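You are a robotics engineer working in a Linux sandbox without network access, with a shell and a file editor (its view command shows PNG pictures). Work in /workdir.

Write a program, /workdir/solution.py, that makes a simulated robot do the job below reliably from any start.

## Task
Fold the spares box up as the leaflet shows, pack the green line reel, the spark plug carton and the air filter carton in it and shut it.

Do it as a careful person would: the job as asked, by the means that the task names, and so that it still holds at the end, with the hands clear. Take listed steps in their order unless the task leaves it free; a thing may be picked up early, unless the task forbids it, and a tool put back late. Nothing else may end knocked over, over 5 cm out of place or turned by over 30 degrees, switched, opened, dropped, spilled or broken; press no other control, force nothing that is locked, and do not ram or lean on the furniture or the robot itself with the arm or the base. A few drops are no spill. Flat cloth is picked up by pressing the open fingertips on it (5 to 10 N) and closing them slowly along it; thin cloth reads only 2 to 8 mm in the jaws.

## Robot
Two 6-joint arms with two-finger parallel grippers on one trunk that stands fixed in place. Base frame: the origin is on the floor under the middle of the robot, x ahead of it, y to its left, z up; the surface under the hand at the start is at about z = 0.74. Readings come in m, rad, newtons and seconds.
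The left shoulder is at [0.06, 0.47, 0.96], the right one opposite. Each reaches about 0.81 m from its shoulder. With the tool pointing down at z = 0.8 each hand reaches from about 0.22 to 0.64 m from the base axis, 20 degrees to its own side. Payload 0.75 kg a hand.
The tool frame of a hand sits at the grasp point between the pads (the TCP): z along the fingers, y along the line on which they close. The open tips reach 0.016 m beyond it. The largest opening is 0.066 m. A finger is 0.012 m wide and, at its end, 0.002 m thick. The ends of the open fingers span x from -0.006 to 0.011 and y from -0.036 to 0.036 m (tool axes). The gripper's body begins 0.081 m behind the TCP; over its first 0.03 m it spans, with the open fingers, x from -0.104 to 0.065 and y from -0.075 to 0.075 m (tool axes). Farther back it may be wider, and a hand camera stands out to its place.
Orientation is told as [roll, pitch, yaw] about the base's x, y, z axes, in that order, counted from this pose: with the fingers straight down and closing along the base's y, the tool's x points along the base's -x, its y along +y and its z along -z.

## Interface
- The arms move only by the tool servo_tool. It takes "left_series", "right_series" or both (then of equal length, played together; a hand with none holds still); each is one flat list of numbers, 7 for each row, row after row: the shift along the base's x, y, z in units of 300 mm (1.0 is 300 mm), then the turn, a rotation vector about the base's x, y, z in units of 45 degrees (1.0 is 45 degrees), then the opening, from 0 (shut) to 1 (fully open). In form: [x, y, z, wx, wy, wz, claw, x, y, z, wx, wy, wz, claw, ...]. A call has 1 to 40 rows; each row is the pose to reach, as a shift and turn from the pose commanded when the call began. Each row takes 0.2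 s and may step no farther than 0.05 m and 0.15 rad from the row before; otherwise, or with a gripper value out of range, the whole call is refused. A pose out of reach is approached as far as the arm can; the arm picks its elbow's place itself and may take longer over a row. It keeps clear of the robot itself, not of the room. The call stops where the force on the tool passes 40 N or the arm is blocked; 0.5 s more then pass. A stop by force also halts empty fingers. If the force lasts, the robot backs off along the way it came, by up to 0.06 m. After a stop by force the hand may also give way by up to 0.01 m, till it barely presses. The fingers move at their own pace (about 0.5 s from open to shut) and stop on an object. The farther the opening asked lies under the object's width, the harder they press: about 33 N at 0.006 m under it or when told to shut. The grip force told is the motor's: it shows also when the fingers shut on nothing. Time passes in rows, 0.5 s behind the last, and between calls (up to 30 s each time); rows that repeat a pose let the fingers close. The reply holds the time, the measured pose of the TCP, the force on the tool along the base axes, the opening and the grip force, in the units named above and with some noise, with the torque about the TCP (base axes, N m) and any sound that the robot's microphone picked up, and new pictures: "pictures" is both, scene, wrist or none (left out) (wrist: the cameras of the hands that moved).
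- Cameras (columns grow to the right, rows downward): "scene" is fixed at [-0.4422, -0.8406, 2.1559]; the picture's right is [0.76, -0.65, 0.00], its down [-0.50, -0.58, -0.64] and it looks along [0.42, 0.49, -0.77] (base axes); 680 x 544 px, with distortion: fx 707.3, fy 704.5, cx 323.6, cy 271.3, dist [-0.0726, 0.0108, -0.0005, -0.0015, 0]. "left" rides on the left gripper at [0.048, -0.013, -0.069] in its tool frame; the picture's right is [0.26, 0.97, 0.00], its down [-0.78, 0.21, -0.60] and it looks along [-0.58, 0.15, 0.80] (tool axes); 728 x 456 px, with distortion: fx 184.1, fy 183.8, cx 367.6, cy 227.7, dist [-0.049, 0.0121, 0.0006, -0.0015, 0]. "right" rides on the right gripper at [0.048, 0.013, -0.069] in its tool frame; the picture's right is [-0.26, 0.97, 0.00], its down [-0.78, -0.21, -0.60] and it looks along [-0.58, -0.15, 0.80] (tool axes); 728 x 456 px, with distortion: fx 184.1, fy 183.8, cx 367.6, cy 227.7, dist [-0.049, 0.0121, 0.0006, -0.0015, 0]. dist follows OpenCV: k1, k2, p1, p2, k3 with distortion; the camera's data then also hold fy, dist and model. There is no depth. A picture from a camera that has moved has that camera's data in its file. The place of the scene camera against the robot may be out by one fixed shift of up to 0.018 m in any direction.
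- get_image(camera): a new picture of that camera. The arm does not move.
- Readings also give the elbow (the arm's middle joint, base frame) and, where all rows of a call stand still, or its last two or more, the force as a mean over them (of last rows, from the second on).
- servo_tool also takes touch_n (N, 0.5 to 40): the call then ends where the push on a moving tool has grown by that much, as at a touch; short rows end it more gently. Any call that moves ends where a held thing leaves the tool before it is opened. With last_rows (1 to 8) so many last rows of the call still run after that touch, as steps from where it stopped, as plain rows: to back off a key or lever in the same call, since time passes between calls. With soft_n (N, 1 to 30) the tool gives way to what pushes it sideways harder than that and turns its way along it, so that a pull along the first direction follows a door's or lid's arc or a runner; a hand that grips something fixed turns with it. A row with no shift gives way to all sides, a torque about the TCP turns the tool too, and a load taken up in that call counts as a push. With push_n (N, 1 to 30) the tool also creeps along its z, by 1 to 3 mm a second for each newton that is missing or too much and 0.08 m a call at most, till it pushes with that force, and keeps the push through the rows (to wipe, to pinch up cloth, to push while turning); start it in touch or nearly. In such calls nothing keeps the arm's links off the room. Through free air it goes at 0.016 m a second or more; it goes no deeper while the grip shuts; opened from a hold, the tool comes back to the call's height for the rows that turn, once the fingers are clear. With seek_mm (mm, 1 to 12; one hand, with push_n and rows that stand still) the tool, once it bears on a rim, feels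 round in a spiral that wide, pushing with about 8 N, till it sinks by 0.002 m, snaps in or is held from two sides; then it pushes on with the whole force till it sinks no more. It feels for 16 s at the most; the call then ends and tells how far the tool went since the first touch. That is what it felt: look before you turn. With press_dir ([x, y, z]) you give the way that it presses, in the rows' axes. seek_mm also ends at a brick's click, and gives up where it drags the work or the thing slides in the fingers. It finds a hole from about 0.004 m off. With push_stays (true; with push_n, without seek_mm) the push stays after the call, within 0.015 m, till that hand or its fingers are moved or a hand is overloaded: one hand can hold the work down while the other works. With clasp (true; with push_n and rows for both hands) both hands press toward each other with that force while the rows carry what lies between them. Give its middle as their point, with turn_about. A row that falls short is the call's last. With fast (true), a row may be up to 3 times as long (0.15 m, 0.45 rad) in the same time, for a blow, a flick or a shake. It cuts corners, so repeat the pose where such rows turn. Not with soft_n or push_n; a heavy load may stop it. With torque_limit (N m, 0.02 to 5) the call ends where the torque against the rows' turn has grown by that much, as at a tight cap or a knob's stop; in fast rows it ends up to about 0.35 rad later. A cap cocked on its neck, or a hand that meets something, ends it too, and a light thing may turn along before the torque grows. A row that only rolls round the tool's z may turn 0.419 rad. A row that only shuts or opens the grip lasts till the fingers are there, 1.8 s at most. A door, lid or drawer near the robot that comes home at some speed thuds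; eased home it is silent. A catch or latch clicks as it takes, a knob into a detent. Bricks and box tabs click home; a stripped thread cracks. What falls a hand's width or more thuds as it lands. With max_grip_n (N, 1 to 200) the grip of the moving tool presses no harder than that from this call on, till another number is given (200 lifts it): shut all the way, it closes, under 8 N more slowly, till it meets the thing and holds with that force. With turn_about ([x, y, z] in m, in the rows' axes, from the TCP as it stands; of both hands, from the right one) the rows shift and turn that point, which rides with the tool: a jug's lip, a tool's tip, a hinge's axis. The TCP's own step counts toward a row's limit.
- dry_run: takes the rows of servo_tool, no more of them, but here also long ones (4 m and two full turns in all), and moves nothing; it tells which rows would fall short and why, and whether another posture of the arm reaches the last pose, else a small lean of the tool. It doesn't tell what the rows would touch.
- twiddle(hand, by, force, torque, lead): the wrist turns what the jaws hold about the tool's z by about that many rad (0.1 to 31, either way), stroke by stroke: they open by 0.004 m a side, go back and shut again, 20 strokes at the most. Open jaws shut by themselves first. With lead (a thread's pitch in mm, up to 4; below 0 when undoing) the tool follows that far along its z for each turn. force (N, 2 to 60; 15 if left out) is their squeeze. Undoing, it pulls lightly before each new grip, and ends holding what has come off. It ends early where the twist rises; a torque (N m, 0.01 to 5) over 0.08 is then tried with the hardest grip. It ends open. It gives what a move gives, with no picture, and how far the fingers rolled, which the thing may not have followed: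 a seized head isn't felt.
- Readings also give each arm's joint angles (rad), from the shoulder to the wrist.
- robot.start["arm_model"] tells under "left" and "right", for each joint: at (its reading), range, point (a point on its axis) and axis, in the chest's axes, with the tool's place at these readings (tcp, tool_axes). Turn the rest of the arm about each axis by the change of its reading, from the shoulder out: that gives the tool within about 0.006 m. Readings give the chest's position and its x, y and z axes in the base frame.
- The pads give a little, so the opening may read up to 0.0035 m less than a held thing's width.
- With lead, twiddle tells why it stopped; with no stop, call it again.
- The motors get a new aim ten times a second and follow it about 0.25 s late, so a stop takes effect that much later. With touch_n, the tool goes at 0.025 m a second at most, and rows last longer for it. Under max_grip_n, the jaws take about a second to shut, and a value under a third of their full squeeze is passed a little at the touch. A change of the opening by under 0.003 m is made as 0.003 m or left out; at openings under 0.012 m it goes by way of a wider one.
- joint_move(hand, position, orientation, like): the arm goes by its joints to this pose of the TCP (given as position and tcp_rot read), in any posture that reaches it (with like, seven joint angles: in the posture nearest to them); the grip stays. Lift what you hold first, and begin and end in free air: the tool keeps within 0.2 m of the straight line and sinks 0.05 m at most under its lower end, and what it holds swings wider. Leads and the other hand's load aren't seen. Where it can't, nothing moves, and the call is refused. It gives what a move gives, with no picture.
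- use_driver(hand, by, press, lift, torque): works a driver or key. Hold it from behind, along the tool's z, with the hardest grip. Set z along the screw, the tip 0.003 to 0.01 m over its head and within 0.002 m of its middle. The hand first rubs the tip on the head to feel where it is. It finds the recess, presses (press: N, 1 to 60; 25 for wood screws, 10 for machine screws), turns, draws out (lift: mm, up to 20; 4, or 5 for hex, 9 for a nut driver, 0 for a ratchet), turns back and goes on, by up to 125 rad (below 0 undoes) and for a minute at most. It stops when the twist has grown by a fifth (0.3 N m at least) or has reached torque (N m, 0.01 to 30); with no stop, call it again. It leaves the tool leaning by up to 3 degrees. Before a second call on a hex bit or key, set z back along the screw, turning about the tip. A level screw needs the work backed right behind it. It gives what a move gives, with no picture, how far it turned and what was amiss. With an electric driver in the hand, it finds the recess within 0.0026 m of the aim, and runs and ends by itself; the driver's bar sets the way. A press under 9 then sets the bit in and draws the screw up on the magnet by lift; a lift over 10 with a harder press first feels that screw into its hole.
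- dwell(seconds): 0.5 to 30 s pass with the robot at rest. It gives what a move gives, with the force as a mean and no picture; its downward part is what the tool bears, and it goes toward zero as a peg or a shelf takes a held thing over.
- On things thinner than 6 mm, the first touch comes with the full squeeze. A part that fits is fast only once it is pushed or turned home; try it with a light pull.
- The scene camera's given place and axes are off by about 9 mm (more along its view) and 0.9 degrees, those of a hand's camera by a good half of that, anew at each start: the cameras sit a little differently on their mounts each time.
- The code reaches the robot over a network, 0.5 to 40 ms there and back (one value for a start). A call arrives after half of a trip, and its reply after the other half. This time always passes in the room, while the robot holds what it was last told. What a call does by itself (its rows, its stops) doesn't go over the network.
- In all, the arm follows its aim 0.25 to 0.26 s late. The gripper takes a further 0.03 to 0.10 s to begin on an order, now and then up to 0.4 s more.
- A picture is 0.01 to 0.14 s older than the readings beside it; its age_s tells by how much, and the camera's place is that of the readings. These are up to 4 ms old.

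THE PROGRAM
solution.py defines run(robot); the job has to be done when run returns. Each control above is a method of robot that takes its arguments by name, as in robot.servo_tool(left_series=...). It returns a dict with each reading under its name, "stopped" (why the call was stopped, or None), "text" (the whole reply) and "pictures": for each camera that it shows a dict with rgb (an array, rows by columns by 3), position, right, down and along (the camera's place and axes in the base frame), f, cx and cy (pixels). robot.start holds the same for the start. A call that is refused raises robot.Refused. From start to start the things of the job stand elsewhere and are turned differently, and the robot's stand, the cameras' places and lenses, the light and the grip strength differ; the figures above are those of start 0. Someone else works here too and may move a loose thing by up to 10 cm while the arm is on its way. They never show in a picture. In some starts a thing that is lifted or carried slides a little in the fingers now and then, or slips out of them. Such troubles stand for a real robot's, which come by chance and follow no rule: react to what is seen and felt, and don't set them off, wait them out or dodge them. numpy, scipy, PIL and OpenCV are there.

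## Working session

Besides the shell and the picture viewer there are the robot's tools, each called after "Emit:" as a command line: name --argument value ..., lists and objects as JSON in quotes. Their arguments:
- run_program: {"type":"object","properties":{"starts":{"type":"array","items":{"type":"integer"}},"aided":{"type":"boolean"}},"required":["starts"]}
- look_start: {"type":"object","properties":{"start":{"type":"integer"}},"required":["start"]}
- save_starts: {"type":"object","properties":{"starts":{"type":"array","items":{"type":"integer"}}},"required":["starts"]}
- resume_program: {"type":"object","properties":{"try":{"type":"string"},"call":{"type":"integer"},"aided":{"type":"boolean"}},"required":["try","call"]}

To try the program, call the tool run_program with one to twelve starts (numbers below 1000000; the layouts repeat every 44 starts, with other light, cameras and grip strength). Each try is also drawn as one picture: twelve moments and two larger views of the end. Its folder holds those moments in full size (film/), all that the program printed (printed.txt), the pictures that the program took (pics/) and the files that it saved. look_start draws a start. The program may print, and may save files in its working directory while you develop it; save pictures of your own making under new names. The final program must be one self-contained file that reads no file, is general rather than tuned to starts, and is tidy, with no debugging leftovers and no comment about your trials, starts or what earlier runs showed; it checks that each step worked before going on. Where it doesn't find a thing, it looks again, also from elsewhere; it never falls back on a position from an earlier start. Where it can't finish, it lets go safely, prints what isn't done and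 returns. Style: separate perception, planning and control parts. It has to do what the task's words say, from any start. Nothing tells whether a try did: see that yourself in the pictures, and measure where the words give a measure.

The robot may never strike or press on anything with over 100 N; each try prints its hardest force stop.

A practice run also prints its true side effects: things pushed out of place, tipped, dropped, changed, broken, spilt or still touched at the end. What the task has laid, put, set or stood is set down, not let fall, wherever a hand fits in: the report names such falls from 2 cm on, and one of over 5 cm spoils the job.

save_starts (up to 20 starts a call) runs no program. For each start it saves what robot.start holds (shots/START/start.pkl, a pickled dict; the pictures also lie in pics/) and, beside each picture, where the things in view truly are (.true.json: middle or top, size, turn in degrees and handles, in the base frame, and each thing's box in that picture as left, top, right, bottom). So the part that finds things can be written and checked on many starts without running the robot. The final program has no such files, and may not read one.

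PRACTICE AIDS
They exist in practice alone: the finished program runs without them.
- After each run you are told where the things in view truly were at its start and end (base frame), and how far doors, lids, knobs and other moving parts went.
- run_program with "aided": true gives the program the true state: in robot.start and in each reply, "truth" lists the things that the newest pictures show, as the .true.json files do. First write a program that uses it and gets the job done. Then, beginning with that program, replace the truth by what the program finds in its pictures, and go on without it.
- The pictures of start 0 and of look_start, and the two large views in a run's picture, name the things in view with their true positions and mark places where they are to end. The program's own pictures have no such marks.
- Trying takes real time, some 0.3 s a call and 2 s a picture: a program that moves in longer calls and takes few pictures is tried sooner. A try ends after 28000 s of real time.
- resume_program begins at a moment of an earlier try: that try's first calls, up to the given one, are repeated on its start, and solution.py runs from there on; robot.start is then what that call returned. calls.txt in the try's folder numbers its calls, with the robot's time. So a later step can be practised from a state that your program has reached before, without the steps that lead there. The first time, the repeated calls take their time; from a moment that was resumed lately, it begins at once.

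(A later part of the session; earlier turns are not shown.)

```bash
cd /workdir && cat p/1_models.py p/2_perception.py
```

```text
"""Folds the spares box, packs the three spares in it and shuts it.

The box frame has u across the box, v towards its front wall and z up. Figures that describe the box are in
mm and degrees, frames and everything in the robot's base frame in m and rad.
"""
from collections import namedtuple

import cv2
import numpy as np
from scipy.optimize import least_squares
from scipy.spatial.transform import Rotation

# ======================================================================================================
# Models: geometry, the blank, the spares and the arms
# ======================================================================================================

MM = 1e-3
UP = np.array([0., 0., 1.])
TABLE = 0.74
HANDS = ('left', 'right')
OWN_SIDE = {'left': 1, 'right': -1}
OTHER = {'left': 'right', 'right': 'left'}


class Trouble(Exception):
    """A step did not go as planned."""


def vec(*values):
    return np.array(values, float)


def unit(v):
    return v / np.linalg.norm(v)


def sin(degrees):
    return np.sin(np.radians(degrees))


def cos(degrees):
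    return np.cos(np.radians(degrees))


def rot(rotation_vector):
    return cv2.Rodrigues(np.asarray(rotation_vector, float))[0]


def rotvec(matrix):
    return Rotation.from_matrix(matrix).as_rotvec()


def frame(rotation=np.eye(3), origin=(0, 0, 0)):
    out = np.eye(4)
    out[:3, :3], out[:3, 3] = rotation, origin
    return out


def level_frame(x, y, yaw, z):
    return frame(rot(UP * yaw), (x, y, z))


def apply(transform, points):
    return np.asarray(points, float) @ transform[:3, :3].T + transform[:3, 3]


def inverse(transform):
    return frame(transform[:3, :3].T, -transform[:3, :3].T @ transform[:3, 3])


def turn_about(point, rotation_vector):
    rotation = rot(rotation_vector)
    return frame(rotation, point - rotation @ point)


def between(a, b, share):
    turn = rotvec(b[:3, :3] @ a[:3, :3].T)
    return frame(rot(turn * share) @ a[:3, :3], a[:3, 3] + (b[:3, 3] - a[:3, 3]) * share)


def gap(a, b):
    """Distance and angle between two frames."""
    return np.linalg.norm(b[:3, 3] - a[:3, 3]), np.linalg.norm(rotvec(b[:3, :3] @ a[:3, :3].T))


def placed(places, points):
    """Where level points come to lie at each of many places (x, y, yaw): places by points by 2."""
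    c, s = np.cos(places[:, 2:]), np.sin(places[:, 2:])
    u, v = points[:, 0], points[:, 1]
    return np.stack([places[:, :1] + c * u - s * v, places[:, 1:2] + s * u + c * v], -1)


def grid(*axes):
    return np.stack(np.meshgrid(*axes, indexing='ij'), -1).reshape(-1, len(axes))


CARD = 2.7
FACE = CARD / 2
Panel = namedtuple('Panel', 'parent crease away outline')


def blank_panels():
    """The flat blank; each panel hangs on its parent by a crease through a point, and extends away from it."""
    def whole(half):
        return half + [(-u, v) for u, v in reversed(half)]

    panels = {
        'base': Panel(None, None, None, whole([(81.5, -71.6), (81.5, 71.6)])),
        'front': Panel('base', (0, 71.6), (0, 1), whole([(83, 71.6), (83, 115.5), (79, 115.5), (79, 116.5)])),
        'top': Panel('front', (0, 116.5), (0, 1), whole([(79, 116.5), (79, 123.5)])),
        'inner': Panel('top', (0, 123.5), (0, 1), whole(
            [(79, 123.5), (76.5, 165), (62, 165), (60.5, 168), (30.5, 168), (29, 165)])),
        'back': Panel('base', (0, -71.6), (0, -1), whole([(83, -116.5), (83, -71.6)])),
        'lid': Panel('back', (0, -116.5), (0, -1), whole([(79, -249.5), (79, -243), (77, -243), (77, -116.5)])),
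        'flap': Panel('lid', (0, -249.5), (0, -1), whole([(61.5, -286.3), (73, -249.5)])),
    }
    for word, s in (('far', 1), ('near', -1)):
        for name, parent, crease, away, outline in (
                ('side', 'base', (81.5, 0), (1, 0), [(81.5, -68.3), (127, -68.3), (127, 68.3), (81.5, 68.3)]),
                ('front ear', word + ' side', (0, 68.3), (0, 1),
                 [(85, 68.3), (126, 68.3), (126, 106), (116, 126.3), (85, 126.3)]),
                ('back ear', word + ' side', (0, -68.3), (0, -1),
                 [(85, -120.3), (116, -120.3), (126, -100), (126, -68.3), (85, -68.3)]),
                ('wing', 'lid', (77, 0), (1, 0),
                 [(77, -243), (115, -228), (115, -162), (107.5, -147), (98.5, -135), (88, -126), (77, -122)])):
            panels[f'{word} {name}'] = Panel(parent, (s * crease[0], crease[1]), (s * away[0], away[1]),
                                             [(s * u, v) for u, v in outline][::s])
    return panels


PANELS = blank_panels()
CREASES = list(PANELS)[1:]


def panel_frames(angles):
    """For each panel, the frame that takes its flat coordinates into the box frame at these crease angles."""
    frames = {'base': np.eye(4)}
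    for name in CREASES:
        parent, crease, away, _ = PANELS[name]
        axis = vec(away[1], -away[0], 0) * np.radians(angles.get(name, 0))
        frames[name] = frames[parent] @ turn_about(vec(*crease, 0) * MM, axis)
    return frames


def panel_point(name, angles, u, v, height=0):
    return apply(panel_frames(angles)[name], vec(u, v, height) * MM) / MM


def hangs_on(name, creases):
    return name is not None and (name in creases or hangs_on(PANELS[name].parent, creases))


def outline_samples(spacing=4.):
    """Points along every panel's outline (flat), the outline's direction there and the panel's index."""
    points, along, owner = [], [], []
    for index, panel in enumerate(PANELS.values()):
        corners = np.array(panel.outline, float)
        for a, b in zip(corners, np.roll(corners, -1, 0)):
            count = int(np.linalg.norm(b - a) / spacing)
            points += [[*(a + (b - a) * (k + .5) / count), 0] for k in range(count)]
            along += [[*unit(b - a), 0]] * count
            owner += [index] * count
    return np.array(points) * MM, np.array(along), np.array(owner)


OUTLINE, OUTLINE_ALONG, OUTLINE_OWNER = outline_samples()


def folded(angles, points=OUTLINE, owner=OUTLINE_OWNER):
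    """Flat points of the given panels, in the box frame at these crease angles."""
    frames = np.array(list(panel_frames(angles).values()))[owner]
    return np.einsum('nij,nj->ni', frames[:, :3, :3], points) + frames[:, :3, 3]


REEL, PLUG, FILTER = 'green line reel', 'spark plug carton', 'air filter carton'
SIZES = {REEL: (48, 48, 18), PLUG: (66, 19, 19), FILTER: (50, 38, 17)}


def spare_corners(name):
    """Corners of a spare's hull, about the middle of its underside."""
    length, width, height = np.array(SIZES[name]) * MM
    if name == REEL:
        rim = np.c_[cos(np.arange(0, 360, 15)), sin(np.arange(0, 360, 15))] * length / 2
    else:
        rim = grid((-length / 2, length / 2), (-width / 2, width / 2))
    return np.array([(*point, z) for z in (0, height) for point in rim])


TOOL_DOWN = np.diag([-1., 1., -1.])
TIP = vec(4.2, 0, 16) * MM
WRIST = vec(0, 0, -207) * MM
FULL_OPENING = 66


class Kinematics:
    """One arm's six turning joints, from the model that the robot tells."""

    USED = [0, 1, 3, 4, 5, 6]
    STIFFNESS = vec(90, 330, 230, 50, 120, 10)

    def __init__(self, start, hand):
        model = start['arm_model'][hand]
        chest = frame(np.array(start['chest axes'], float).T, start['chest position'])
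        self.home = np.array(model['at'], float)[self.USED]
        self.limits = np.array(model['range'], float)[self.USED]
        self.points = apply(chest, np.array(model['point'], float)[self.USED])
        self.axes = np.array([chest[:3, :3] @ unit(np.array(model['axis'][i], float)) for i in self.USED])
        u, _, vt = np.linalg.svd(np.array(model['tool_axes'], float).T)
        self.tool = chest @ frame(u @ vt, model['tcp'])
        self.roll_sense = np.sign(self.axes[5] @ self.tool[:3, 2])
        self.shoulder = vec(*self.points[0, :2], self.points[1, 2])

    def chain(self, q):
        """The tool's pose, and each joint's point and axis."""
        place, points, axes = np.eye(4), [], []
        for point, axis, change in zip(self.points, self.axes, q - self.home):
            points.append(apply(place, point))
            axes.append(place[:3, :3] @ axis)
            place = place @ turn_about(point, axis * change)
        return place @ self.tool, np.array(points), np.array(axes)

    def forward(self, q):
        return self.chain(q)[0]

    def jacobian(self, q, point=(0, 0, 0)):
        pose, points, axes = self.chain(q)
        return pose, np.r_[np.cross(axes, apply(pose, point) - points).T, axes.T]

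    def solve(self, target, q):
        """Joint angles near q for the pose, and the distance by which they miss it."""
        for _ in range(40):
            pose, jacobian = self.jacobian(q)
            error = np.r_[target[:3, 3] - pose[:3, 3], rotvec(target[:3, :3] @ pose[:3, :3].T)]
            if np.abs(error).max() < 1e-5:
                break
            step = np.linalg.solve(jacobian.T @ jacobian + 1e-5 * np.eye(6), jacobian.T @ error)
            q = np.clip(q + step / max(1., np.abs(step).max() / 0.4), *self.limits.T)
        return q, np.linalg.norm(error[:3]) + 0.1 * np.linalg.norm(error[3:])

    def posture(self, target, q):
        """Like solve, for a pose that may be turned far about the fingers' axis."""
        across = target[:3, :3].T @ self.forward(q)[:3, :3]
        roll = np.arctan2(across[1, 0] - across[0, 1], across[0, 0] + across[1, 1]) - self.roll_sense * q[5]
        q = self.solve(target @ frame(rot(UP * roll)), np.r_[q[:5], 0])[0]
        q[5] = (q[5] - self.roll_sense * roll + np.pi) % (2 * np.pi) - np.pi
        return self.solve(target, np.clip(q, *self.limits.T))

    def wind_up(self, q, force):
        """How far the soft joints must be aimed beyond q for the fingertips to push with this force."""
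        return self.jacobian(q, TIP)[1][:3].T @ force / self.STIFFNESS


FINGER_SPHERES = 10


def hand_spheres(pose, width):
    """The hand's bulk as rows of x, y, z and radius, the fingers first."""
    spheres = [(x, s * (width / 2 + y), z, r) for x, y, z, r in
               ((4, 1, 13, 3), (4, 4, 0, 7), (2, 8, -20, 12), (0, 13, -42, 17), (0, 14, -65, 18)) for s in (1, -1)]
    spheres += [(x, s * y, -95, r) for x, y, r in ((0, 60, 20), (15, 32, 18), (-15, 32, 18)) for s in (1, -1)]
    spheres += [(18, 0, -95, 18), (-18, 0, -95, 18), (55, 0, -78, 18), (-45, 0, -125, 15), (-80, 0, -122, 30),
                (0, 0, -130, 32), (0, 0, -170, 30), (0, 0, -207, 32)]
    spheres = np.array(spheres) * MM
    return np.c_[apply(pose, spheres[:, :3]), spheres[:, 3]]


def arm_spheres(kinematics, q, width):
    pose, points, _ = kinematics.chain(q)
    forearm = points[4] + np.linspace(0.12, 1, 7)[:, None] * (points[2] - points[4])
    return np.r_[hand_spheres(pose, width), np.c_[forearm, np.full(7, 0.028)]]


def clearance(a, b):
    return (np.linalg.norm(a[:, None, :3] - b[:, :3], axis=2) - a[:, None, 3] - b[:, 3]).min()


# ======================================================================================================
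# Perception: the hands' cameras, the box, the table and the spares
# ======================================================================================================

class View:
    """One picture of a hand's camera, undistorted, with the arm's joint readings and with colour cues."""

    def __init__(self, picture, camera, q):
        self.camera, self.q = camera, q
        self.K = np.array([[picture['f'], 0, picture['cx']], [0, picture['fy'], picture['cy']], [0, 0, 1.]])
        rgb = cv2.undistort(np.ascontiguousarray(picture['rgb']), self.K, np.array(picture['dist'], float))
        self.size = rgb.shape[:2]
        self.colour = cv2.GaussianBlur(rgb.astype(np.float32), (0, 0), 0.7)
        logs = np.log(self.colour + 4)
        self.light = self.colour.max(-1)
        self.red, self.blue = logs[..., 0] - logs[..., 1], logs[..., 2] - logs[..., 1]
        if camera.table_tint is None:
            greenish = (np.abs(self.red + 0.25) < 0.18) & (np.abs(self.blue + 0.15) < 0.25) & (self.light > 60)
            camera.table_tint = [np.median(cue[greenish]) for cue in (self.red, self.blue, self.light)]
        red, blue, light = camera.table_tint
        self.table = ((self.red < 0.55 * red) & (self.red > red - 0.22) & (np.abs(self.blue - blue) < 0.17)
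                      & (self.light > 0.35 * light))
        self.card = (self.red > 0.3 * red) & (self.red < red + 0.7) & (self.blue < blue + 0.1) & (self.light > 45)
        self.evidence = self.card.astype(np.float32) - self.table

    def pose(self, joint_error):
        return self.camera.kinematics.forward(self.q + joint_error) @ self.camera.mount

    def project(self, points):
        return points[..., :2] / np.maximum(points[..., 2:], 1e-3) * self.K[[0, 1], [0, 1]] + self.K[:2, 2]

    def on_level(self, pose, pixels, height):
        """Where the pixels' rays meet a level plane; rays that never do land far away."""
        xy = (np.asarray(pixels, float) - self.K[:2, 2]) / self.K[[0, 1], [0, 1]]
        rays = np.concatenate([xy, np.ones_like(xy[..., :1])], -1) @ pose[:3, :3].T
        return pose[:2, 3] + rays[..., :2] * (height - pose[2, 3]) / np.minimum(rays[..., 2:], -1e-3)

    def inside(self, pixels, margin=0):
        return np.all((pixels >= margin) & (pixels < vec(*self.size[::-1]) - 1 - margin), -1)


def sample(image, pixels):
    """The image at a two-dimensional array of pixels; 0 outside."""
    pixels = np.clip(pixels, -9, 9999).astype(np.float32)
    return cv2.remap(image.astype(np.float32, copy=False), pixels[..., 0], pixels[..., 1], cv2.INTER_LINEAR)


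def normals(pixels, ahead):
    tangent = ahead - pixels
    return tangent[:, ::-1] * (1, -1) / (np.linalg.norm(tangent, axis=1, keepdims=True) + 1e-9)


def find_borders(pixels, normal, reach, inside, outside, cue):
    """Along each normal, the offset of the nearest step from one mask to another, placed where the cue has
    fallen half way; and whether there is one."""
    steps = np.arange(-reach - 3, reach + 3.1, 0.5)
    inside, outside, cue = (sample(image, pixels[:, None] + normal[:, None] * steps[:, None])
                            for image in (inside, outside, cue))
    middle = (cue[:, :-13] + cue[:, 13:]) / 2
    before, after = cue[:, 6:-7] - middle, cue[:, 7:-6] - middle
    good = (inside[:, :-13] > 0.5) & (outside[:, 13:] > 0.5) & (before >= 0) & (after < 0)
    offset = steps[6:-7] + 0.5 * before / np.maximum(before - after, 1e-3)
    best = np.arange(len(good)), np.argmin(np.where(good, np.abs(offset), 1e3), 1)
    return offset[best], good[best]


def robust_step(residual, jacobian, scale, state, trust=1.):
    """One reweighted Gauss-Newton step and its covariance, for a state in units of its prior spread."""
    weight = np.full(len(residual), trust / scale ** 2)
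    for _ in range(6):
        normal = (jacobian.T * weight) @ jacobian + np.eye(len(state))
        step = np.linalg.solve(normal, (jacobian.T * weight) @ residual - state)
        weight = trust / scale ** 2 / (1 + ((residual - jacobian @ step) / (0.6 * scale)) ** 2) ** 1.5
< truncated lines 350-433 >
...ixels, seen(OUTLINE_ALONG * 1e-4))
    normal *= np.sign(np.sum((seen(np.cross(OUTLINE_ALONG, UP) * MM) - pixels) * normal, 1, keepdims=True))
    rise = seen(UP * FACE * MM) - pixels
    face = np.sign(np.sum(rise * normal, 1, keepdims=True))
    points, pixels = OUTLINE + face * UP * FACE * MM, pixels + face * rise
    beyond = sample(card_mask(view, box_in_camera, angles), pixels[:, None] + normal[:, None] * vec(2.5, 4)[:, None])
    keep = view.inside(pixels, 5) & (apply(box_in_camera, folded(angles))[:, 2] > 0.02) & (beyond.max(1) < 0.3)
    return points[keep], OUTLINE_OWNER[keep], pixels[keep], normal[keep]


class Belief:
    """A Kalman filter over the box's place, its crease angles and the errors of the arms' joint readings.

    A reading's error has a lasting part, and play that is new at each look."""

    PLACE, ANGLES = np.arange(3), np.arange(3, 17)
    OFFSET = {'left': np.arange(17, 23), 'right': np.arange(23, 29)}
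    PLAY = {'left': np.arange(29, 35), 'right': np.arange(35, 41)}
    OFFSET_SPREAD = vec(15, 12, 12, 35, 35, 35) * 1e-3
    PLAY_SPREAD = vec(3, 3, 4, 8, 8, 8) * 1e-3

    def __init__(self):
        self.mean = np.zeros(41)
        self.cov = np.diag(np.r_[0.02, 0.02, 0.1, np.full(14, 0.7), np.tile(self.OFFSET_SPREAD, 2),
                                 np.tile(self.PLAY_SPREAD, 2)] ** 2)

    def copy(self):
        other = Belief()
        other.mean, other.cov = self.mean.copy(), self.cov.copy()
        return other

    @property
    def place(self):
        return self.mean[self.PLACE]

    @property
    def box(self):
        return level_frame(*self.place, TABLE + FACE * MM)

    @property
    def angles(self):
        return dict(zip(CREASES, self.mean[self.ANGLES]))

    def joint_error(self, hand):
        return self.mean[self.OFFSET[hand]] + self.mean[self.PLAY[hand]]

    def camera_pose(self, view):
        return view.pose(self.joint_error(view.camera.hand))

    def box_in_camera(self, view):
        return inverse(self.camera_pose(view)) @ self.box

    def reset(self, index, mean, spread):
        self.mean[index] = mean
        self.cov[index], self.cov[:, index] = 0, 0
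        self.cov[index, index] = np.square(spread)

    def expect_place(self, place):
        self.reset(self.PLACE, place, (0.015, 0.015, 0.08))

    def expect_angles(self, angles, spread=4.):
        for name, angle in angles.items():
            self.reset(self.ANGLES[CREASES.index(name)], angle, spread)

    def unsettle(self):
        """A hand has touched the box, which may have shifted and flexed."""
        self.expect_place(self.place)
        self.cov[self.ANGLES, self.ANGLES] += np.where(self.mean[self.ANGLES] > 8, 2., 0.5) ** 2

    def fit(self, view, unknown=()):
        """Takes in the contour of the card against the table, leaving out what hangs on unknown creases.
        Returns how many contour points agree."""
        hand = view.camera.hand
        self.reset(self.PLAY[hand], 0, self.PLAY_SPREAD)
        prior, root = self.mean, np.linalg.cholesky(self.cov)
        left_out = np.array([hangs_on(name, unknown) for name in PANELS])
        cue, x = view.colour[..., 0] - view.colour[..., 1], np.zeros(len(prior))
        for reach in (32, 24, 16, 10, 6, 4, 3, 2):
            points, owner, pixels, normal = silhouette(view, self.box_in_camera(view), self.angles)
            if len(points) < 10:
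                self.mean = prior
                return 0
            offset, found = find_borders(pixels, normal, reach, view.card, view.table, cue)
            found &= ~left_out[owner]
            jacobian = self.contour_jacobian(view, points[found], owner[found], normal[found]) @ root
            step, spread = robust_step(offset[found], jacobian, max(1., reach / 3), x, trust=0.3)
            x = x + step
            self.mean = prior + root @ x
        self.cov = root @ spread @ root.T + np.diag(np.diag(self.cov)) * 1e-6
        return int(np.sum(np.abs(offset[found] - jacobian @ step) < 1))

    def contour_jacobian(self, view, points, owner, normal):
        def outward(belief):
            pixels = view.project(apply(belief.box_in_camera(view), folded(belief.angles, points, owner)))
            return np.sum(pixels * normal, 1)

        hand, start = view.camera.hand, outward(self)
        jacobian = np.zeros((len(points), len(self.mean)))
        for index in np.r_[self.PLACE, self.ANGLES, self.OFFSET[hand]]:
            other = self.copy()
            other.mean[index] += 1e-5
            jacobian[:, index] = (outward(other) - start) / 1e-5
        jacobian[:, self.PLAY[hand]] = jacobian[:, self.OFFSET[hand]]
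        return jacobian

    def contradiction(self, view):
        """The share of the card's expected area in which the picture plainly shows the table."""
        mask = cv2.erode(card_mask(view, self.box_in_camera(view), self.angles), np.ones((7, 7))) > 0
        return view.table[mask].sum() / (np.abs(view.evidence[mask]).sum() + 500)


def search_box(belief, views, places):
    """Of the places (x, y, yaw), a few distinct ones at which the card and the table around it are seen best."""
    angles = belief.angles
    centres = np.array([[*np.mean(panel.outline, 0), 0] for panel in PANELS.values()]) * MM
    on_card = folded(angles, (0.75 * OUTLINE + 0.25 * centres[OUTLINE_OWNER]))[::6]
    rim = folded(angles)
    rim, outward = rim[::4], np.cross(OUTLINE_ALONG, UP)[::4]
    around = rim + outward * 12 * MM
    around = around[np.linalg.norm(around[:, None, :2] - rim[:, :2], axis=2).min(1) > 11 * MM] * (1, 1, 0)
    flat = cv2.convexHull((rim[:, :2] / MM).astype(np.float32))
    around = around[[cv2.pointPolygonTest(flat, tuple(point[:2] / MM), True) < 0 for point in around]]
    points, weights = np.r_[on_card, around], np.r_[np.ones(len(on_card)), np.full(len(around), -2.)]
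    scores = np.zeros(len(places))
    for view in views:
        to_camera = inverse(belief.camera_pose(view))
        evidence = cv2.GaussianBlur(view.evidence, (0, 0), 2)
        for part in np.array_split(np.arange(len(places)), len(places) // 4000 + 1):
            heights = np.broadcast_to(points[:, 2:] + TABLE, (len(part), len(points), 1))
            world = np.concatenate([placed(places[part], points), heights], -1)
            scores[part] += sample(evidence, view.project(apply(to_camera, world))) @ weights
    best = []
    for _ in range(6):
        best.append(places[np.argmax(scores)])
        apart = places - best[-1]
        scores[(np.hypot(apart[:, 0], apart[:, 1]) < 0.04) & (np.cos(apart[:, 2]) > cos(20))] = -np.inf
    return best


def locate_box(belief, views, places):
    """The belief with the box where its contour fits best, and the number of contour points that agree."""
    results = []
    for place in search_box(belief, views, places):
        trial = belief.copy()
        trial.expect_place(place)
        results.append((trial, sum(trial.fit(view) for view in views)))
    return max(results, key=lambda result: result[1])


def cut_edge_strength(view):
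    """Contrast within the card: high on its cut edges, and not a number where there is no card."""
    light = np.log(view.light + 15)
    slope = np.hypot(*(cv2.Sobel(light, cv2.CV_32F, k, 1 - k) / 8 for k in (0, 1)))
    robot = cv2.morphologyEx((view.evidence == 0).astype(np.uint8), cv2.MORPH_OPEN, np.ones((7, 7)))
    return np.where(cv2.dilate(robot, np.ones((7, 7))) > 0, np.nan, cv2.GaussianBlur(np.minimum(slope, 0.12), (0, 0), 1))


def choose_angles(belief, views, options, table):
    """Of several sets of crease angles, the one that explains the pictures best."""
    moving = np.array([hangs_on(name, options[0]) for name in PANELS])[OUTLINE_OWNER]
    scores = np.zeros(len(options))
    for view in views:
        box, strength = belief.box_in_camera(view), cut_edge_strength(view)
        pixels = np.stack(np.meshgrid(*(np.arange(n) for n in view.size[::-1])), -1)
        over_table = table.rim_distance(view.on_level(belief.camera_pose(view), pixels, TABLE)) > 0.01
        evidence = view.evidence * (over_table | view.table)
        pixel_area = (np.linalg.norm(apply(box, folded(belief.angles)[moving].mean(0))) / view.K[0, 0] / MM) ** 2
        for k, option in enumerate(options):
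            angles = {**belief.angles, **option}
            edges = view.project(apply(box, folded(angles)[moving]))
            edges = sample(strength, edges[None, view.inside(edges)])[0] if view.inside(edges).any() else []
            scores[k] += evidence[card_mask(view, box, angles) > 0].sum() * pixel_area
            scores[k] += EDGE_WORTH * np.nansum(np.subtract(edges, 0.03))
    return options[np.argmax(scores)]


EDGE_WORTH = 150


class TableMap:
    """Where the table is, and where other things stand on it."""

    CELL, CORNER, SHAPE = 0.004, vec(0.1, -0.66), (170, 300)

    def __init__(self, belief, views):
        cells = self.CORNER + grid(*(np.arange(n) for n in self.SHAPE)).reshape(*self.SHAPE, 2) * self.CELL
        points = np.dstack([cells, np.full(self.SHAPE, TABLE)])
        green = np.zeros(self.SHAPE, bool)
        for view in views:
            green |= sample(view.table, view.project(apply(inverse(belief.camera_pose(view)), points))) > 0.9
        free = cv2.morphologyEx(green.astype(np.uint8), cv2.MORPH_OPEN, np.ones((3, 3)))
        self.draw(free, apply(belief.box, folded(belief.angles)), 3)
        _, labels, stats, _ = cv2.connectedComponentsWithStats(free)
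        self.free = (labels == 1 + np.argmax(stats[1:, cv2.CC_STAT_AREA])).astype(np.uint8)
        self.top = cv2.fillConvexPoly(np.zeros_like(free), cv2.convexHull(cv2.findNonZero(self.free)), 1)
        self.to_rim = self.signed_distance(self.top)
        self.update_obstacles()

    def draw(self, image, points, margin):
        hull = cv2.convexHull(np.round((points[:, :2] - self.CORNER) / self.CELL).astype(np.int32)[:, ::-1].copy())
        cv2.fillConvexPoly(image, hull, 1)
        cv2.polylines(image, [hull], True, 1, 2 * margin)

    def signed_distance(self, mask):
        inside, outside = (cv2.distanceTransform(m.astype(np.uint8), cv2.DIST_L2, 5) for m in (mask > 0, mask == 0))
        return np.minimum(inside - outside, 99) * self.CELL

    def update_obstacles(self):
        taken = cv2.morphologyEx(self.top - self.free * self.top, cv2.MORPH_OPEN, np.ones((5, 5)))
        self.to_obstacle = self.signed_distance(taken == 0)

    def discount(self, spares):
        """The spares are kept track of by themselves, so they are no obstacles of the map."""
        for name, place in spares.items():
            self.draw(self.free, apply(place, spare_corners(name)), 7)
        self.update_obstacles()

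    def look_up(self, distances, points):
        cell = np.clip(np.round((points[..., :2] - self.CORNER) / self.CELL), 0, vec(*self.SHAPE) - 1).astype(int)
        return distances[cell[..., 0], cell[..., 1]]

    def rim_distance(self, points):
        return self.look_up(self.to_rim, points)

    def obstacle_distance(self, points):
        return self.look_up(self.to_obstacle, points)


def spare_blobs(view, name):
    """The pixels of each patch in the spare's colour, with the print and glare that belong to it."""
    red, blue = view.red - view.camera.table_tint[0], view.blue - view.camera.table_tint[1]
    pale = (view.light > 110) & (red > 0.06) & (blue > np.minimum(0.07, -0.04 - view.camera.table_tint[1]))
    surely, likely = {REEL: ((red < -0.2) & (blue < -0.2), (red < -0.12) & (blue < -0.12)),
                      PLUG: ((blue > 0.33) & (red < 0.1), (blue > 0.22) & (red < 0.2) | pale & (red < 0.3)),
                      FILTER: ((red > 0.55) & (blue > -0.1), (red > 0.4) & (blue > -0.12) | pale & (blue < 0.25))}[name]
    mask = cv2.morphologyEx(((surely | likely) & (view.light > 45)).astype(np.uint8), cv2.MORPH_OPEN, np.ones((3, 3)))
    labels = cv2.connectedComponents(cv2.dilate(mask, np.ones((3, 3))))[1] * mask
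    seeds = np.bincount(labels[surely], minlength=1)
    return [np.argwhere(labels == label)[:, ::-1] for label in np.flatnonzero(seeds >= 12) if label]


def find_spare(view, pose, name, table, floor=TABLE):
    """The spare's frame and how badly its shape fits (m), or None. Pose is the camera's."""
    corners, to_camera = spare_corners(name), inverse(pose)
    directions = np.c_[cos(np.arange(0, 360, 15)), sin(np.arange(0, 360, 15))]
    results = []
    for pixels in spare_blobs(view, name):
        middle = view.on_level(pose, pixels.mean(0), floor + 0.012)
        if len(pixels) < 60 or table.rim_distance(middle) < 0 or not view.inside(pixels, 2).all():
            continue
        extent = (pixels @ directions.T).max(0) + 0.5
        scale = apply(to_camera, vec(*middle, floor))[2] / view.K[0, 0]

        def misfit(x):
            seen = view.project(apply(to_camera @ level_frame(*x, floor), corners))
            return ((seen @ directions.T).max(0) - extent) * scale

        fits = [least_squares(misfit, (*middle, yaw), loss='soft_l1', f_scale=MM, x_scale=(MM, MM, 0.03))
                for yaw in (np.arange(4) * np.pi / 4 if name != REEL else [0])]
        best = min(fits, key=lambda fit: fit.cost)
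        results.append((level_frame(*best.x, floor), float(np.sqrt(np.mean(best.fun ** 2)))))
    return min(results, key=lambda result: result[1], default=None)


def see_spare(belief, view, name, table):
    """Like find_spare, for a spare that lies on the table or on the floor of the box."""
    sighting = find_spare(view, belief.camera_pose(view), name, table)
    if sighting and np.all(np.abs((inverse(belief.box) @ sighting[0])[:2, 3]) < (0.08, 0.07)):
        return find_spare(view, belief.camera_pose(view), name, table, TABLE + CARD * MM)
    return sighting


def nearest_alike(name, place, earlier):
    """Of the frames that describe a spare equally well, the one turned most like an earlier one."""
    turn = rotvec(place[:3, :3] @ earlier[:3, :3].T)[2]
    turn = 0 if name == REEL else (turn + np.pi / 2) % np.pi - np.pi / 2
    return frame(rot(UP * turn) @ earlier[:3, :3], place[:3, 3])


def track_box(belief, views, table, outcomes=()):
    """The belief after new pictures. Outcomes are the sets of angles that some creases may have taken meanwhile."""
    for lost in (False, True):
        trial = belief.copy()
        if lost:
            around = grid(*[np.arange(-0.12, 0.121, 0.012)] * 2, np.radians(np.arange(-42, 43, 6)))
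            trial = locate_box(trial, views, trial.place + around)[0]
        if outcomes:
            probe = trial.copy()
            for view in views:
                probe.fit(view, unknown=outcomes[0])
            trial.expect_place(probe.place)
            trial.expect_angles(choose_angles(probe, views, outcomes, table))
        support = sum(trial.fit(view) for view in views)
        if support >= 25 and max(trial.contradiction(view) for view in views) < 0.04:
            return trial
    raise Trouble('the box does not look as expected')
```

```bash
cd /workdir && cat p/3_planning.py
```

```text
# ======================================================================================================
# Planning: the fingers' ways for each fold, where the box has to lie, and how to move the spares
# ======================================================================================================

Way = namedtuple('Way', 'pose width force')


def stance(yaw=0, lean=0, tilt=0):
    """A hand that points down, turned by yaw. Lean tips its top away from its camera's side, about the line on
    which the fingers close; tilt tips it along that line, so that the finger of the same sign is the lower."""
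    return Rotation.from_euler('yxz', (lean, -tilt, yaw), degrees=True).as_matrix() @ TOOL_DOWN


def way(point, rotation, width=0, finger=0, force=(0, 0, 0)):
    """The fingertips' middle, or the tip of finger 1 or -1, at a point, pushing with a force (N)."""
    tip = TIP + vec(0, finger * width / 2, 0) * MM
    return Way(frame(rotation, vec(*point) * MM - rotation @ tip), width, vec(*force))


def raised(target, height, width=None):
    pose = frame(origin=UP * height * MM) @ target.pose
    return Way(pose, target.width if width is None else width, np.zeros(3))


def in_frame(base, target):
    return Way(base @ target.pose, target.width, base[:3, :3] @ target.force)


def sweep(first, last, step):
    return np.linspace(first, last, int(np.ceil(abs(last - first) / step)) + 1)[1:]


Hold = namedtuple('Hold', 'hand way')


def hold(hand, point, lean, width=60, force=(0, 0, -24)):
    """A hand that keeps the box in place with its two fingertips, leaning to its own side."""
    return Hold(hand, way(point + UP * 4 * sin(lean), stance(90 * OWN_SIDE[hand], lean), width, force=force))


class Step:
    """A step of the folding: who works and who holds, the angles that it should leave and the least that will do."""

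    hand, hold, result, least = 'right', None, {}, {}

    @property
    def name(self):
        return next(iter(self.result))

    @property
    def focus(self):
        return {'near': -1, 'far': 1}.get(self.name.split()[0], 0)

    def done(self, angles):
        return all(angles[name] >= angle for name, angle in self.least.items())

    def outcomes(self):
        """The sets of angles that the step may leave, whether it worked or not; the likeliest comes first."""
        return [self.result] + [{self.name: angle} for angle in range(0, 125, 3)]

    def key_ways(self):
        return []

    def needs(self):
        """The hands' poses for which there must be room."""
        return [(self.hand, target) for target in self.key_ways()] + [self.hold]


class Flick(Step):
    """Lifts a flat panel: one finger presses against its cut edge and carries that up along its arc.

    The finger's place is given as its distance out from the hinge and its height."""

    def __init__(self, hinge, out, length, rotation):
        self.hinge, self.out, self.length, self.rotation = vec(*hinge), vec(*out), length, rotation
        self.finger = np.sign(rotation[:2, 1] @ self.out)

    def at(self, distance, height, push=0, press=0, width=FULL_OPENING):
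        return way((*(self.hinge + self.out * distance), height), self.rotation, width, self.finger,
                   (*(-self.out * push), -press))

    def hover(self):
        return self.at(self.length, 65)

    def place_of(self, tip):
        return (tip[:2] - self.hinge) @ self.out, tip[2]

    def counter(self, push):
        """The holding hand's force; the table's friction takes the rest of the push."""
        return self.hold.way.force + vec(*self.out, 0) * 0.6 * push

    def preload(self, distance, floor, push):
        """The push is built up with the tip firmly on the table, along which it then slides to the edge."""
        return [self.at(distance - 1, floor, push * share, press)
                for share, press in ((0.3, 8), (1, 11), (1, 11), (1, 9), (1, 7), (1, 5), (1, 4))]

    def lifting(self, edge, touch, push):
        """The arc of the edge, begun from where the finger touches it."""
        start = np.degrees(np.arcsin(edge[1] / self.length))
        return [self.at(*(touch + self.length * vec(cos(a) - cos(start), sin(a) - sin(start))), push)
                for a in sweep(start, self.LIFT, 4)]

    def leaving(self):
        return [self.at(self.length + 4, self.length * sin(self.LIFT)), self.hover()]


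class Bend(Flick):
    """A panel that is flicked up and then swept far over, since card springs back by two fifths."""

    LIFT = 52

    def __init__(self, crease, hinge, out, length, rotation, holder, peak, result, least):
        super().__init__(hinge, out, length, rotation)
        self.crease, self.hold, self.peak = crease, holder, peak
        self.result, self.least, self.radius = {crease: result}, {crease: least}, length - 9

    def edge(self, angles):
        angle = max(angles[self.crease], 0)
        return self.length * cos(angle) + FACE * sin(angle), self.length * sin(angle)

    def lifted_outcomes(self):
        return [{self.crease: angle} for angle in range(0, 70, 2)]

    def on_face(self, angle, pushing=1):
        width = np.interp(angle, (90, 130), (FULL_OPENING, 30))
        return self.at(self.radius * cos(angle) + FACE * sin(angle), self.radius * sin(angle) - FACE * cos(angle),
                       5 * sin(angle) * pushing, max(-6 * cos(angle), 0) * pushing, width)

    def sweep_over(self, angles, peak):
        distance, height = self.edge(angles)
        low, start = max(height - 12, 0), max(angles[self.crease], 0)
        rising = [self.at(self.length * cos(a), min(self.radius, self.length * sin(a) - height + low), 5)
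                  for a in np.arange(start, 86, 8)]
        return [self.at(distance + 5, low), self.at(distance, low, 2)] + rising + [
            self.on_face(a) for a in sweep(80, peak, 10)]

    def let_go(self, peak):
        free = self.result[self.crease] - 12
        outside = self.length * cos(free) + 3
        return [self.on_face(a, 0) for a in sweep(peak, free, 20)] + [self.at(outside, 42), self.at(outside, 80)]

    def key_ways(self):
        return [self.at(self.length + 5, 0, 13), self.on_face(self.peak)]


class Side(Bend):
    """A side wall. Far over, its ears meet the flat end walls and are bent outward."""

    def __init__(self, word, holder, tilt, peak):
        s = 1 if word == 'far' else -1
        super().__init__(f'{word} side', (81.5 * s, -45), (s, 0), 45.5, stance(-90, 15, tilt * s), holder, peak, 84, 74)
        self.ears = f'{word} front ear', f'{word} back ear'

    def outcomes(self):
        return [{**option, **dict.fromkeys(self.ears, ear)} for option in super().outcomes()
                for ear in ((-7, -22, -37) if 80 < option[self.crease] < 100 else (0,))]


class Ear(Step):
    """An ear, gripped by its faces and swung far round its crease."""

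    OPENING = 56

    def __init__(self, word, end, holder):
        self.side, self.crease, self.hold = f'{word} side', f'{word} {end} ear', holder
        self.u, self.v = 1 if word == 'far' else -1, 1 if end == 'front' else -1
        self.hand, self.grip, self.peak, result, least = {
            'front': ('left', (25, 33), 152, 86, 72), 'back': ('right', (30, 42), 168, 93, 87)}[end]
        self.result, self.least = {self.crease: result}, {self.crease: least}
        self.rotation = rot((0, self.u * np.pi / 2, 0)) @ stance(-90 * self.u * self.v)
        self.shoulder = unit(vec(min(-0.6 * self.u, 0), OWN_SIDE[self.hand], 0))

    def at(self, side, angle, width=0):
        place = panel_frames({self.side: side, self.crease: angle})[self.crease]
        point = apply(place, vec(self.u * (81.5 + self.grip[0]), self.v * (68.3 + self.grip[1]), 0) * MM) / MM
        upright = place[:3, :3] @ self.rotation
        return way(point, upright @ rot((0, np.radians(14) * (upright[:, 0] @ -self.shoulder), 0)), width)

    def outcomes(self):
        return super().outcomes() + [{self.crease: angle} for angle in range(-40, 0, 8)]

    def key_ways(self):
        return [self.at(86, 8, self.OPENING)] + [self.at(86, angle) for angle in (45, 90, 125, self.peak)]


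class FrontWall(Flick):
    """The front wall is raised and its inner wall rolled over the ears, pinched there, and pressed home."""

    LIFT = 64
    hand, hold = 'left', hold('right', (0, -50, FACE), 28)
    result, least = {'front': 90, 'top': 90, 'inner': 90}, {'front': 84, 'top': 75}
    SPRUNG = {'front': 50, 'top': 20, 'inner': 69}

    def __init__(self):
        super().__init__((0, 120), (0, 1), 45, stance(tilt=12))

    def edge(self, angles):
        _, v, z = panel_point('inner', angles, 0, 165)
        return v - self.hinge[1], max(z, 0)

    def lifted_outcomes(self):
        return [{'front': front, 'top': 0.2 * inner, 'inner': inner} for front in (0, 3, 8) for inner in range(0, 40, 3)]

    def outcomes(self):
        rolled = [{'front': front, 'top': top, 'inner': inner}
                  for front in range(20, 81, 10) for top, inner in ((8, 25), (20, 69), (40, 72))]
        return [self.result] + rolled + self.lifted_outcomes()[::3]

    @staticmethod
    def roller(v, z, tilt, outer=0, press=0):
        """The inner finger at (v, z) with the outer one as far out as given."""
        width = np.clip((outer - v) / cos(tilt), 0, 64)
        return way((40, v, z), stance(0, 15, tilt), width, -1, (0, 0, -press))

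    def entry(self, angles):
        """Where the roll begins, and the way up to the top of the front wall."""
        if angles['inner'] > 45:
            return self.roller(105, 85, 30, 150), [self.roller(*point) for point in
                                                   ((92, 58, 30, 140), (68, 60, 30, 120), (57, 58, 30, 109))]
        distance, height = self.edge(angles)
        v, low = self.hinge[1] + distance, max(height - 11, 1)
        rising = [self.roller(71.6 + radius * cos(angle), radius * sin(angle), 30)
                  for angle, radius in zip(np.linspace(9, 90, 10), np.linspace(78, 69, 10)) if radius * sin(angle) > low]
        return self.roller(v + 10, 50, 30), [self.roller(v + 6, low, 30), self.roller(v - 8, low, 30)] + rising + [
            self.roller(*point) for point in ((70, 69, 30, 122), (62, 67, 30, 116), (54, 62, 30, 106))]

    def roll(self):
        return [self.roller(*point) for point in ((48, 55, 30, 82), (43, 48, 30, 77), (41, 40, 30, 75, 2),
                                                  (44, 32, 28, 74, 3), (51, 25, 25, 74, 4))]

    @staticmethod
    def pinch():
        """The hand comes upright with its fingers told to shut on the double wall."""
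        return [way((40, 73, 16), stance(0, 15, tilt), width, 1, (0, 0, -press))._replace(width=0)
                for tilt, press, width in ((25, 5, 18), (25, 5, 18), (15, 8, 13), (5, 10, 9), (0, 8, 9))]

    @staticmethod
    def on_ridge(height, press=0, width=0):
        return way((-55, 66, height), stance(-90, 15, -8), width, force=(0, -0.1 * press, -press))

    def key_ways(self):
        return [self.at(self.length + 5, 0, 13), self.roller(165, 1, 30), self.roll()[2], self.pinch()[-1]]

    def needs(self):
        return super().needs() + [('right', self.on_ridge(47, 30))]


def on_lid(back, lid, distance, tilt, off=0, push=0, press=0):
    """The shut right fingertips on the lid's outside, at a distance from its hinge."""
    point = panel_point('lid', {'back': back, 'lid': lid}, 0, -116.5 - distance, -FACE - off)
    return way(point, stance(tilt=-tilt), force=(0, push, -press))


class BackWall(Step):
    """The lid is lifted by its flap, so that the fingers get in under it and push the back wall up."""

    hold = hold('left', (0, 66, 48), 38, 50, (0, -4, -15))
    result, least = {'back': 49, 'lid': 40}, {'back': 36}

    def outcomes(self):
        return [{'back': back, 'lid': lid} for back in range(0, 65, 8) for lid in range(0, 62, 6)]

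    @staticmethod
    def on_flap(angles, lid, width=0, beyond=0, give=0):
        bent = {'back': angles['back'], 'lid': lid, 'flap': angles['flap'] - give}
        point = panel_point('flap', bent, 0, -263.5 - beyond)
        return way(point, stance(tilt=angles['back'] + lid + angles['flap'] - 90), width)

    def lift_lid(self, angles):
        return [self.on_flap(angles, lid, give=lid / 4) for lid in sweep(angles['lid'], 58, 5)]

    def lower_lid(self, angles):
        return ([self.on_flap(angles, lid) for lid in (48, 38, 28)] + [self.on_flap(angles, 28, 24)] * 2
                + [self.on_flap(angles, 28, 24, 46)])

    @staticmethod
    def on_wall(angle, radius, tilt, push=0, along=0):
        point = panel_point('back', {'back': angle}, 0, -71.6 - radius, -2.5)
        return way(point, stance(tilt=-tilt),
                   force=(0, push * sin(angle) + along * cos(angle), push * cos(angle) - along * sin(angle)))

    @staticmethod
    def round_lid(angles):
        return [on_lid(angles['back'], angles['lid'], *point) for point in ((175, 35, -35), (160, 45, 20))]

    def creep_under(self, angles):
        if angles['back'] > 14:
            return [on_lid(angles['back'], angles['lid'], 15, 48, 12), self.on_wall(angles['back'] - 5, 43, 48)]
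        return [on_lid(*point) for point in ((0, 22, 120, 45, 14), (0, 35, 115, 45, 6), (0, 50, 110, 45), (8, 58, 100, 48),
                                             (12, 63, 60, 48), (12, 66, 25, 48), (14, 66, 3, 48))
                ] + [self.on_wall(14, 43, 48, 0, 3)]

    def push_up(self, angles):
        return [self.on_wall(b, 41, 48 - max(b - 40, 0) / 4, 1 + b / 20, 4 * (1 - b / 90))
                for b in sweep(max(angles['back'], 14), 92, 8)]

    def let_go(self):
        return [self.on_wall(b, 38, 40) for b in (80, 65, 50, 40)] + [way((0, -150, 55), stance(tilt=-40))]

    def key_ways(self):
        flat = {'back': 0, 'lid': 0, 'flap': 66}
        return [self.on_flap(flat, 0, 22), self.on_flap(flat, 58), self.on_wall(14, 43, 48), self.on_wall(92, 41, 35)]

    def needs(self):
        return super().needs() + [('right', Shut.pressing(91, 12)), ('left', Shut.on_top(48))]


class Shut(Step):
    """The right hand pushes the lid over; the left one straddles the front wall and guides the flap in."""

    GRIP = 40
    result, least = {'back': 90, 'lid': 90}, {'back': 82, 'lid': 83}

    def outcomes(self):
        return [self.result] + [{'back': back, 'lid': lid} for back in range(45, 91, 9) for lid in range(36, 86, 6)]

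    @staticmethod
    def guide(v, z, tilt, width=0):
        return way((0, v, z), stance(tilt=tilt), width, 1)

    def approach(self, angles, off):
        return on_lid(angles['back'], angles['lid'], self.GRIP, 48, off)

    def swing(self, angles):
        backs = np.r_[angles['back'], sweep(min(angles['back'], 90), 91, 7)]
        lids = np.maximum(angles['lid'], np.interp(backs, (49, 70, 78, 85, 91), (40, 45, 48, 51, 57)))
        return [on_lid(back, lid, self.GRIP, np.interp(back, (62, 91), (48, 44)), push=np.interp(back, (49, 70), (0, 2)))
                for back, lid in zip(backs, lids)]

    @classmethod
    def pressing(cls, lid, press):
        return on_lid(91, lid, cls.GRIP, 41, push=3, press=press)

    @staticmethod
    def on_top(height, press=0):
        return way((0, 52, height), stance(tilt=30), force=(0, 0, -press))


def wing(word, s, holder, tilt):
    return Bend(f'{word} wing', (77 * s, -180), (s, 0), 38, stance(-90, 14, tilt * s), holder,
                peak=164, result=94, least=85)


FOLDS = [
    Side('far', hold('left', (-45, -38, FACE), 28), tilt=12, peak=152),
    Side('near', hold('left', (25, -32, FACE), 33, 44), tilt=8, peak=144),
    Ear('far', 'front', hold('right', (0, -45, FACE), 25, force=(0, 0, -18))),
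    Ear('near', 'front', hold('right', (0, -45, FACE), 25, force=(0, 0, -18))),
    FrontWall(),
    Ear('far', 'back', hold('left', (-25, 13, FACE), 25, 40, (0, 0, -18))),
    Ear('near', 'back', hold('left', (25, 13, FACE), 25, 40, (0, 0, -18))),
    wing('far', 1, hold('left', (-25, -152, FACE), 33), 12),
    wing('near', -1, hold('left', (15, -152, FACE), 33, 48), 8),
    Bend('flap', (0, -249.5), (0, -1), 36.8, stance(tilt=-12), hold('left', (0, -135, FACE), 33),
         peak=112, result=65, least=54),
    BackWall(),
]


class Room:
    """Tells how much room there is for the box and the hands, on this table and within the arms' reach."""

    REACH = 0.585
    BENCH_CORNER = 0.165, 0.835
    LEAFLET_SLOPE, LEAFLET_TOP = 0.55, 0.27

    def __init__(self, table, kinematics):
        self.table, self.kinematics = table, kinematics

    def for_hand(self, hand, target, places, height):
        """The least margin (m) of a way, for each place (x, y, yaw) of the frame in which it is given."""
        spheres = hand_spheres(target.pose, target.width)
        xy, z, radius = placed(places, spheres), spheres[:, 2] + height, spheres[:, 3]
        shoulder = self.kinematics[hand].shoulder
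        reach = self.REACH - np.hypot(np.linalg.norm(xy[:, -1] - shoulder[:2], axis=1), z[-1] - shoulder[2])
        x_over, z_over = xy[..., 0] - self.BENCH_CORNER[0], z - self.BENCH_CORNER[1]
        bench = np.where(z_over > 0, np.hypot(np.maximum(x_over, 0), z_over), x_over) - radius - 0.013
        foot = xy - np.outer(z - TABLE, (self.LEAFLET_SLOPE, 0))
        beside_leaflet = (xy[..., 0] > 0.42) & (foot[..., 0] > 0.36) & (z - radius < TABLE + self.LEAFLET_TOP)
        leaflet = np.where(beside_leaflet, self.table.obstacle_distance(foot) - radius - 0.004, 1)
        on_table = np.where(z < TABLE + 0.012, self.table.rim_distance(xy) - 0.006, 1)
        return np.min([reach, bench.min(1), leaflet.min(1), on_table.min(1)], 0)

    def for_step(self, step, angles, places, spares):
        card = folded(angles)[::5]
        xy = placed(places, card)
        margins = [np.where(xy[..., 0] > 0.3, self.table.obstacle_distance(xy) - 0.004, 1).min(1),
                   self.table.rim_distance(xy).min(1)]
        margins += [np.linalg.norm(xy - spare[:2, 3], axis=2).min(1) - 0.045 for spare in spares.values()]
        return np.min(margins + [self.for_hand(*need, places, TABLE + FACE * MM) for need in step.needs()], 0)

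    def place_for(self, steps, angles, place, spares):
        """Where the box should lie for the first of the steps and for as many more as can be; None if it may stay."""
        places = np.r_[place[None], grid(np.arange(0.3, 0.46, 0.005), np.arange(-0.1, 0.09, 0.01),
                                         np.radians(np.arange(-14, 15, 2)))]
        margin = self.for_step(steps[0], angles, places, spares)
        if margin[0] >= min(0, margin.max() - 0.005):
            return None
        for step, following in zip(steps, steps[1:]):
            angles = {**angles, **step.result}
            further = np.minimum(margin, self.for_step(following, angles, places, spares))
            if further.max() < 0.008:
                break
            margin = further
        return places[np.argmax(np.minimum(margin, 0.03) - 0.02 * np.abs(places[:, 2]))]

    def front_line(self, steps, angles, place):
        """How far to the left the card will reach while it is folded."""
        farthest = placed(place[None], folded(angles))[..., 1].max()
        for k, step in enumerate(steps):
            better = self.place_for(steps[k:], angles, place, {})
            place = place if better is None else better
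            farthest = max(farthest, placed(place[None], folded(angles))[..., 1].max())
            angles = {**angles, **step.result}
        return farthest

    def drag_stance(self, hand, points):
        """A stance that leans towards the shoulder by as much as it takes to reach all these points."""
        to_shoulder = self.kinematics[hand].shoulder[:2] - points
        farthest = max(to_shoulder, key=np.linalg.norm)
        lean = max(np.arcsin(max(np.linalg.norm(farthest) - self.REACH + 0.02, 0) / 0.223), np.radians(15))
        return rot(np.cross(UP, (*unit(farthest), 0)) * lean) @ TOOL_DOWN


def drag_spots(angles):
    """Where the two hands press on the card to slide it."""
    lies_flat = max(angles[name] for name in ('front', 'top', 'inner')) < 5
    return {'left': vec(0, 140 if lies_flat else 5, FACE), 'right': vec(0, -165, FACE)}


def rest_way(hand, place, focus):
    """Where a hand waits, with a view of the box's near side (focus -1), its middle or its far side (1)."""
    x = np.clip(place[0] + np.interp(focus, (-1, 0, 1), (-0.035, -0.01, 0.03)), 0.3, 0.44)
    y = max(place[1] + 0.17, 0.12) if hand == 'left' else np.clip(place[1] - 0.22, -0.28, -0.15)
    lean = np.interp(focus, (-1, 0, 1), (20, 8, 0))
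    return way(vec(x, y, TABLE + 0.17) / MM, stance(0, lean, 15 * OWN_SIDE[hand]), FULL_OPENING)


def survey_way(hand, far):
    point = vec(0.44 if far else 0.3, 0.15 if hand == 'left' else -0.18, TABLE + 0.2)
    return way(point / MM, stance(lean=-15 * far), FULL_OPENING)


SLOTS = {FILTER: (-30, 22, 0), REEL: (-30, -27, 0), PLUG: (36, -5, 90)}


def slot_frame(box, name):
    u, v, yaw = SLOTS[name]
    return box @ level_frame(u * MM, v * MM, np.radians(yaw), FACE * MM)


def is_packed(box, name, spare):
    corners = apply(inverse(box) @ spare, spare_corners(name)) / MM
    return np.abs(corners[:, 0]).max() < 72 and -62 < corners[:, 1].min() and corners[:, 1].max() < 54


Carry = namedtuple('Carry', 'grip size target')


class Carrier:
    """Chooses how the left hand takes a spare, so that it fits in both where it takes it and where it puts it."""

    def __init__(self, room, belief, spares):
        self.room, self.spares = room, spares
        inward = np.cross(UP, OUTLINE_ALONG)
        sheets = [folded(belief.angles, OUTLINE + inward * depth * MM)[::2] for depth in (0, 15)]
        self.card = apply(belief.box, np.concatenate(sheets))
        self.standing = self.card[self.card[:, 2] > TABLE + 0.008]

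    @staticmethod
    def grips(name):
        """Ways of holding a spare, in its own frame, each with the size between the fingers; the plainest first."""
        length, width, _ = SIZES[name]
        yaws = {REEL: np.arange(0, 360, 30), PLUG: (0, 180), FILTER: (0, 90, 180, 270)}[name]
        choices = sorted(grid(yaws, np.arange(-35, 36, 7), (0, -7, 7)), key=lambda c: abs(c[1] - 7) + 4 * abs(c[2]))
        for yaw, lean, tilt in choices:
            rotation, size = stance(yaw, lean, tilt), length if yaw % 180 else width
            yield way((*(rotation[:2, 2] * 6), 6 + 5 * sin(abs(lean))), rotation, min(size + 24, FULL_OPENING)), size

    def fits(self, name, target, width):
        target = target._replace(width=width)
        others = [apply(place, spare_corners(other)) for other, place in self.spares.items() if other != name]
        points = np.concatenate([self.standing] + others)
        for height in (0, 30, 60):
            lifted = raised(target, height)
            if self.room.for_hand('left', lifted, np.zeros((1, 3)), 0)[0] < 0.002:
                return False
            if len(points) and clearance(hand_spheres(lifted.pose, width), np.c_[points, np.zeros(len(points))]) < 0.003:
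                return False
        arm = self.room.kinematics['left']
        q, miss = arm.posture(target.pose, arm.home)
        return miss < MM and abs(q[5]) < 2.9

    def plan(self, name, targets):
        """A carry to the first of the target frames that can be served, or None."""
        turns = [frame(rot(UP * turn)) for turn in np.radians(np.arange(0, 360, 30 if name == REEL else 180))]
        grips = [(grip, size) for grip, size in self.grips(name)
                 if self.fits(name, in_frame(self.spares[name], grip), grip.width)][:40]
        for target in targets:
            for grip, size in grips:
                for turned in sorted((target @ turn for turn in turns), key=lambda t: gap(t, self.spares[name])[1]):
                    if self.fits(name, in_frame(turned, grip), size + 10):
                        return Carry(grip, size, turned)
        return None

    def parking_frames(self, name, line):
        """Free places on the table beyond a line in y, the handiest first."""
        spots, here = grid(np.arange(0.26, 0.56, 0.01), np.arange(line, 0.45, 0.01)), self.spares[name]
        margins = [self.room.table.rim_distance(spots) - 0.045, self.room.table.obstacle_distance(spots) - 0.05,
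                   np.linalg.norm(spots[:, None] - self.card[:, :2], axis=2).min(1) - 0.06]
        margins += [np.linalg.norm(spots - place[:2, 3], axis=1) - 0.085
                    for other, place in self.spares.items() if other != name]
        cost = (np.linalg.norm(spots - here[:2, 3], axis=1) + np.abs(spots[:, 0] - 0.38)
                - 10 * np.minimum(np.min(margins, 0), 0))
        yaw = rotvec(here[:3, :3])[2]
        return [level_frame(*spots[k], yaw + turn, TABLE) for k in np.argsort(cost)[:6] for turn in (0, np.pi / 2)]
```

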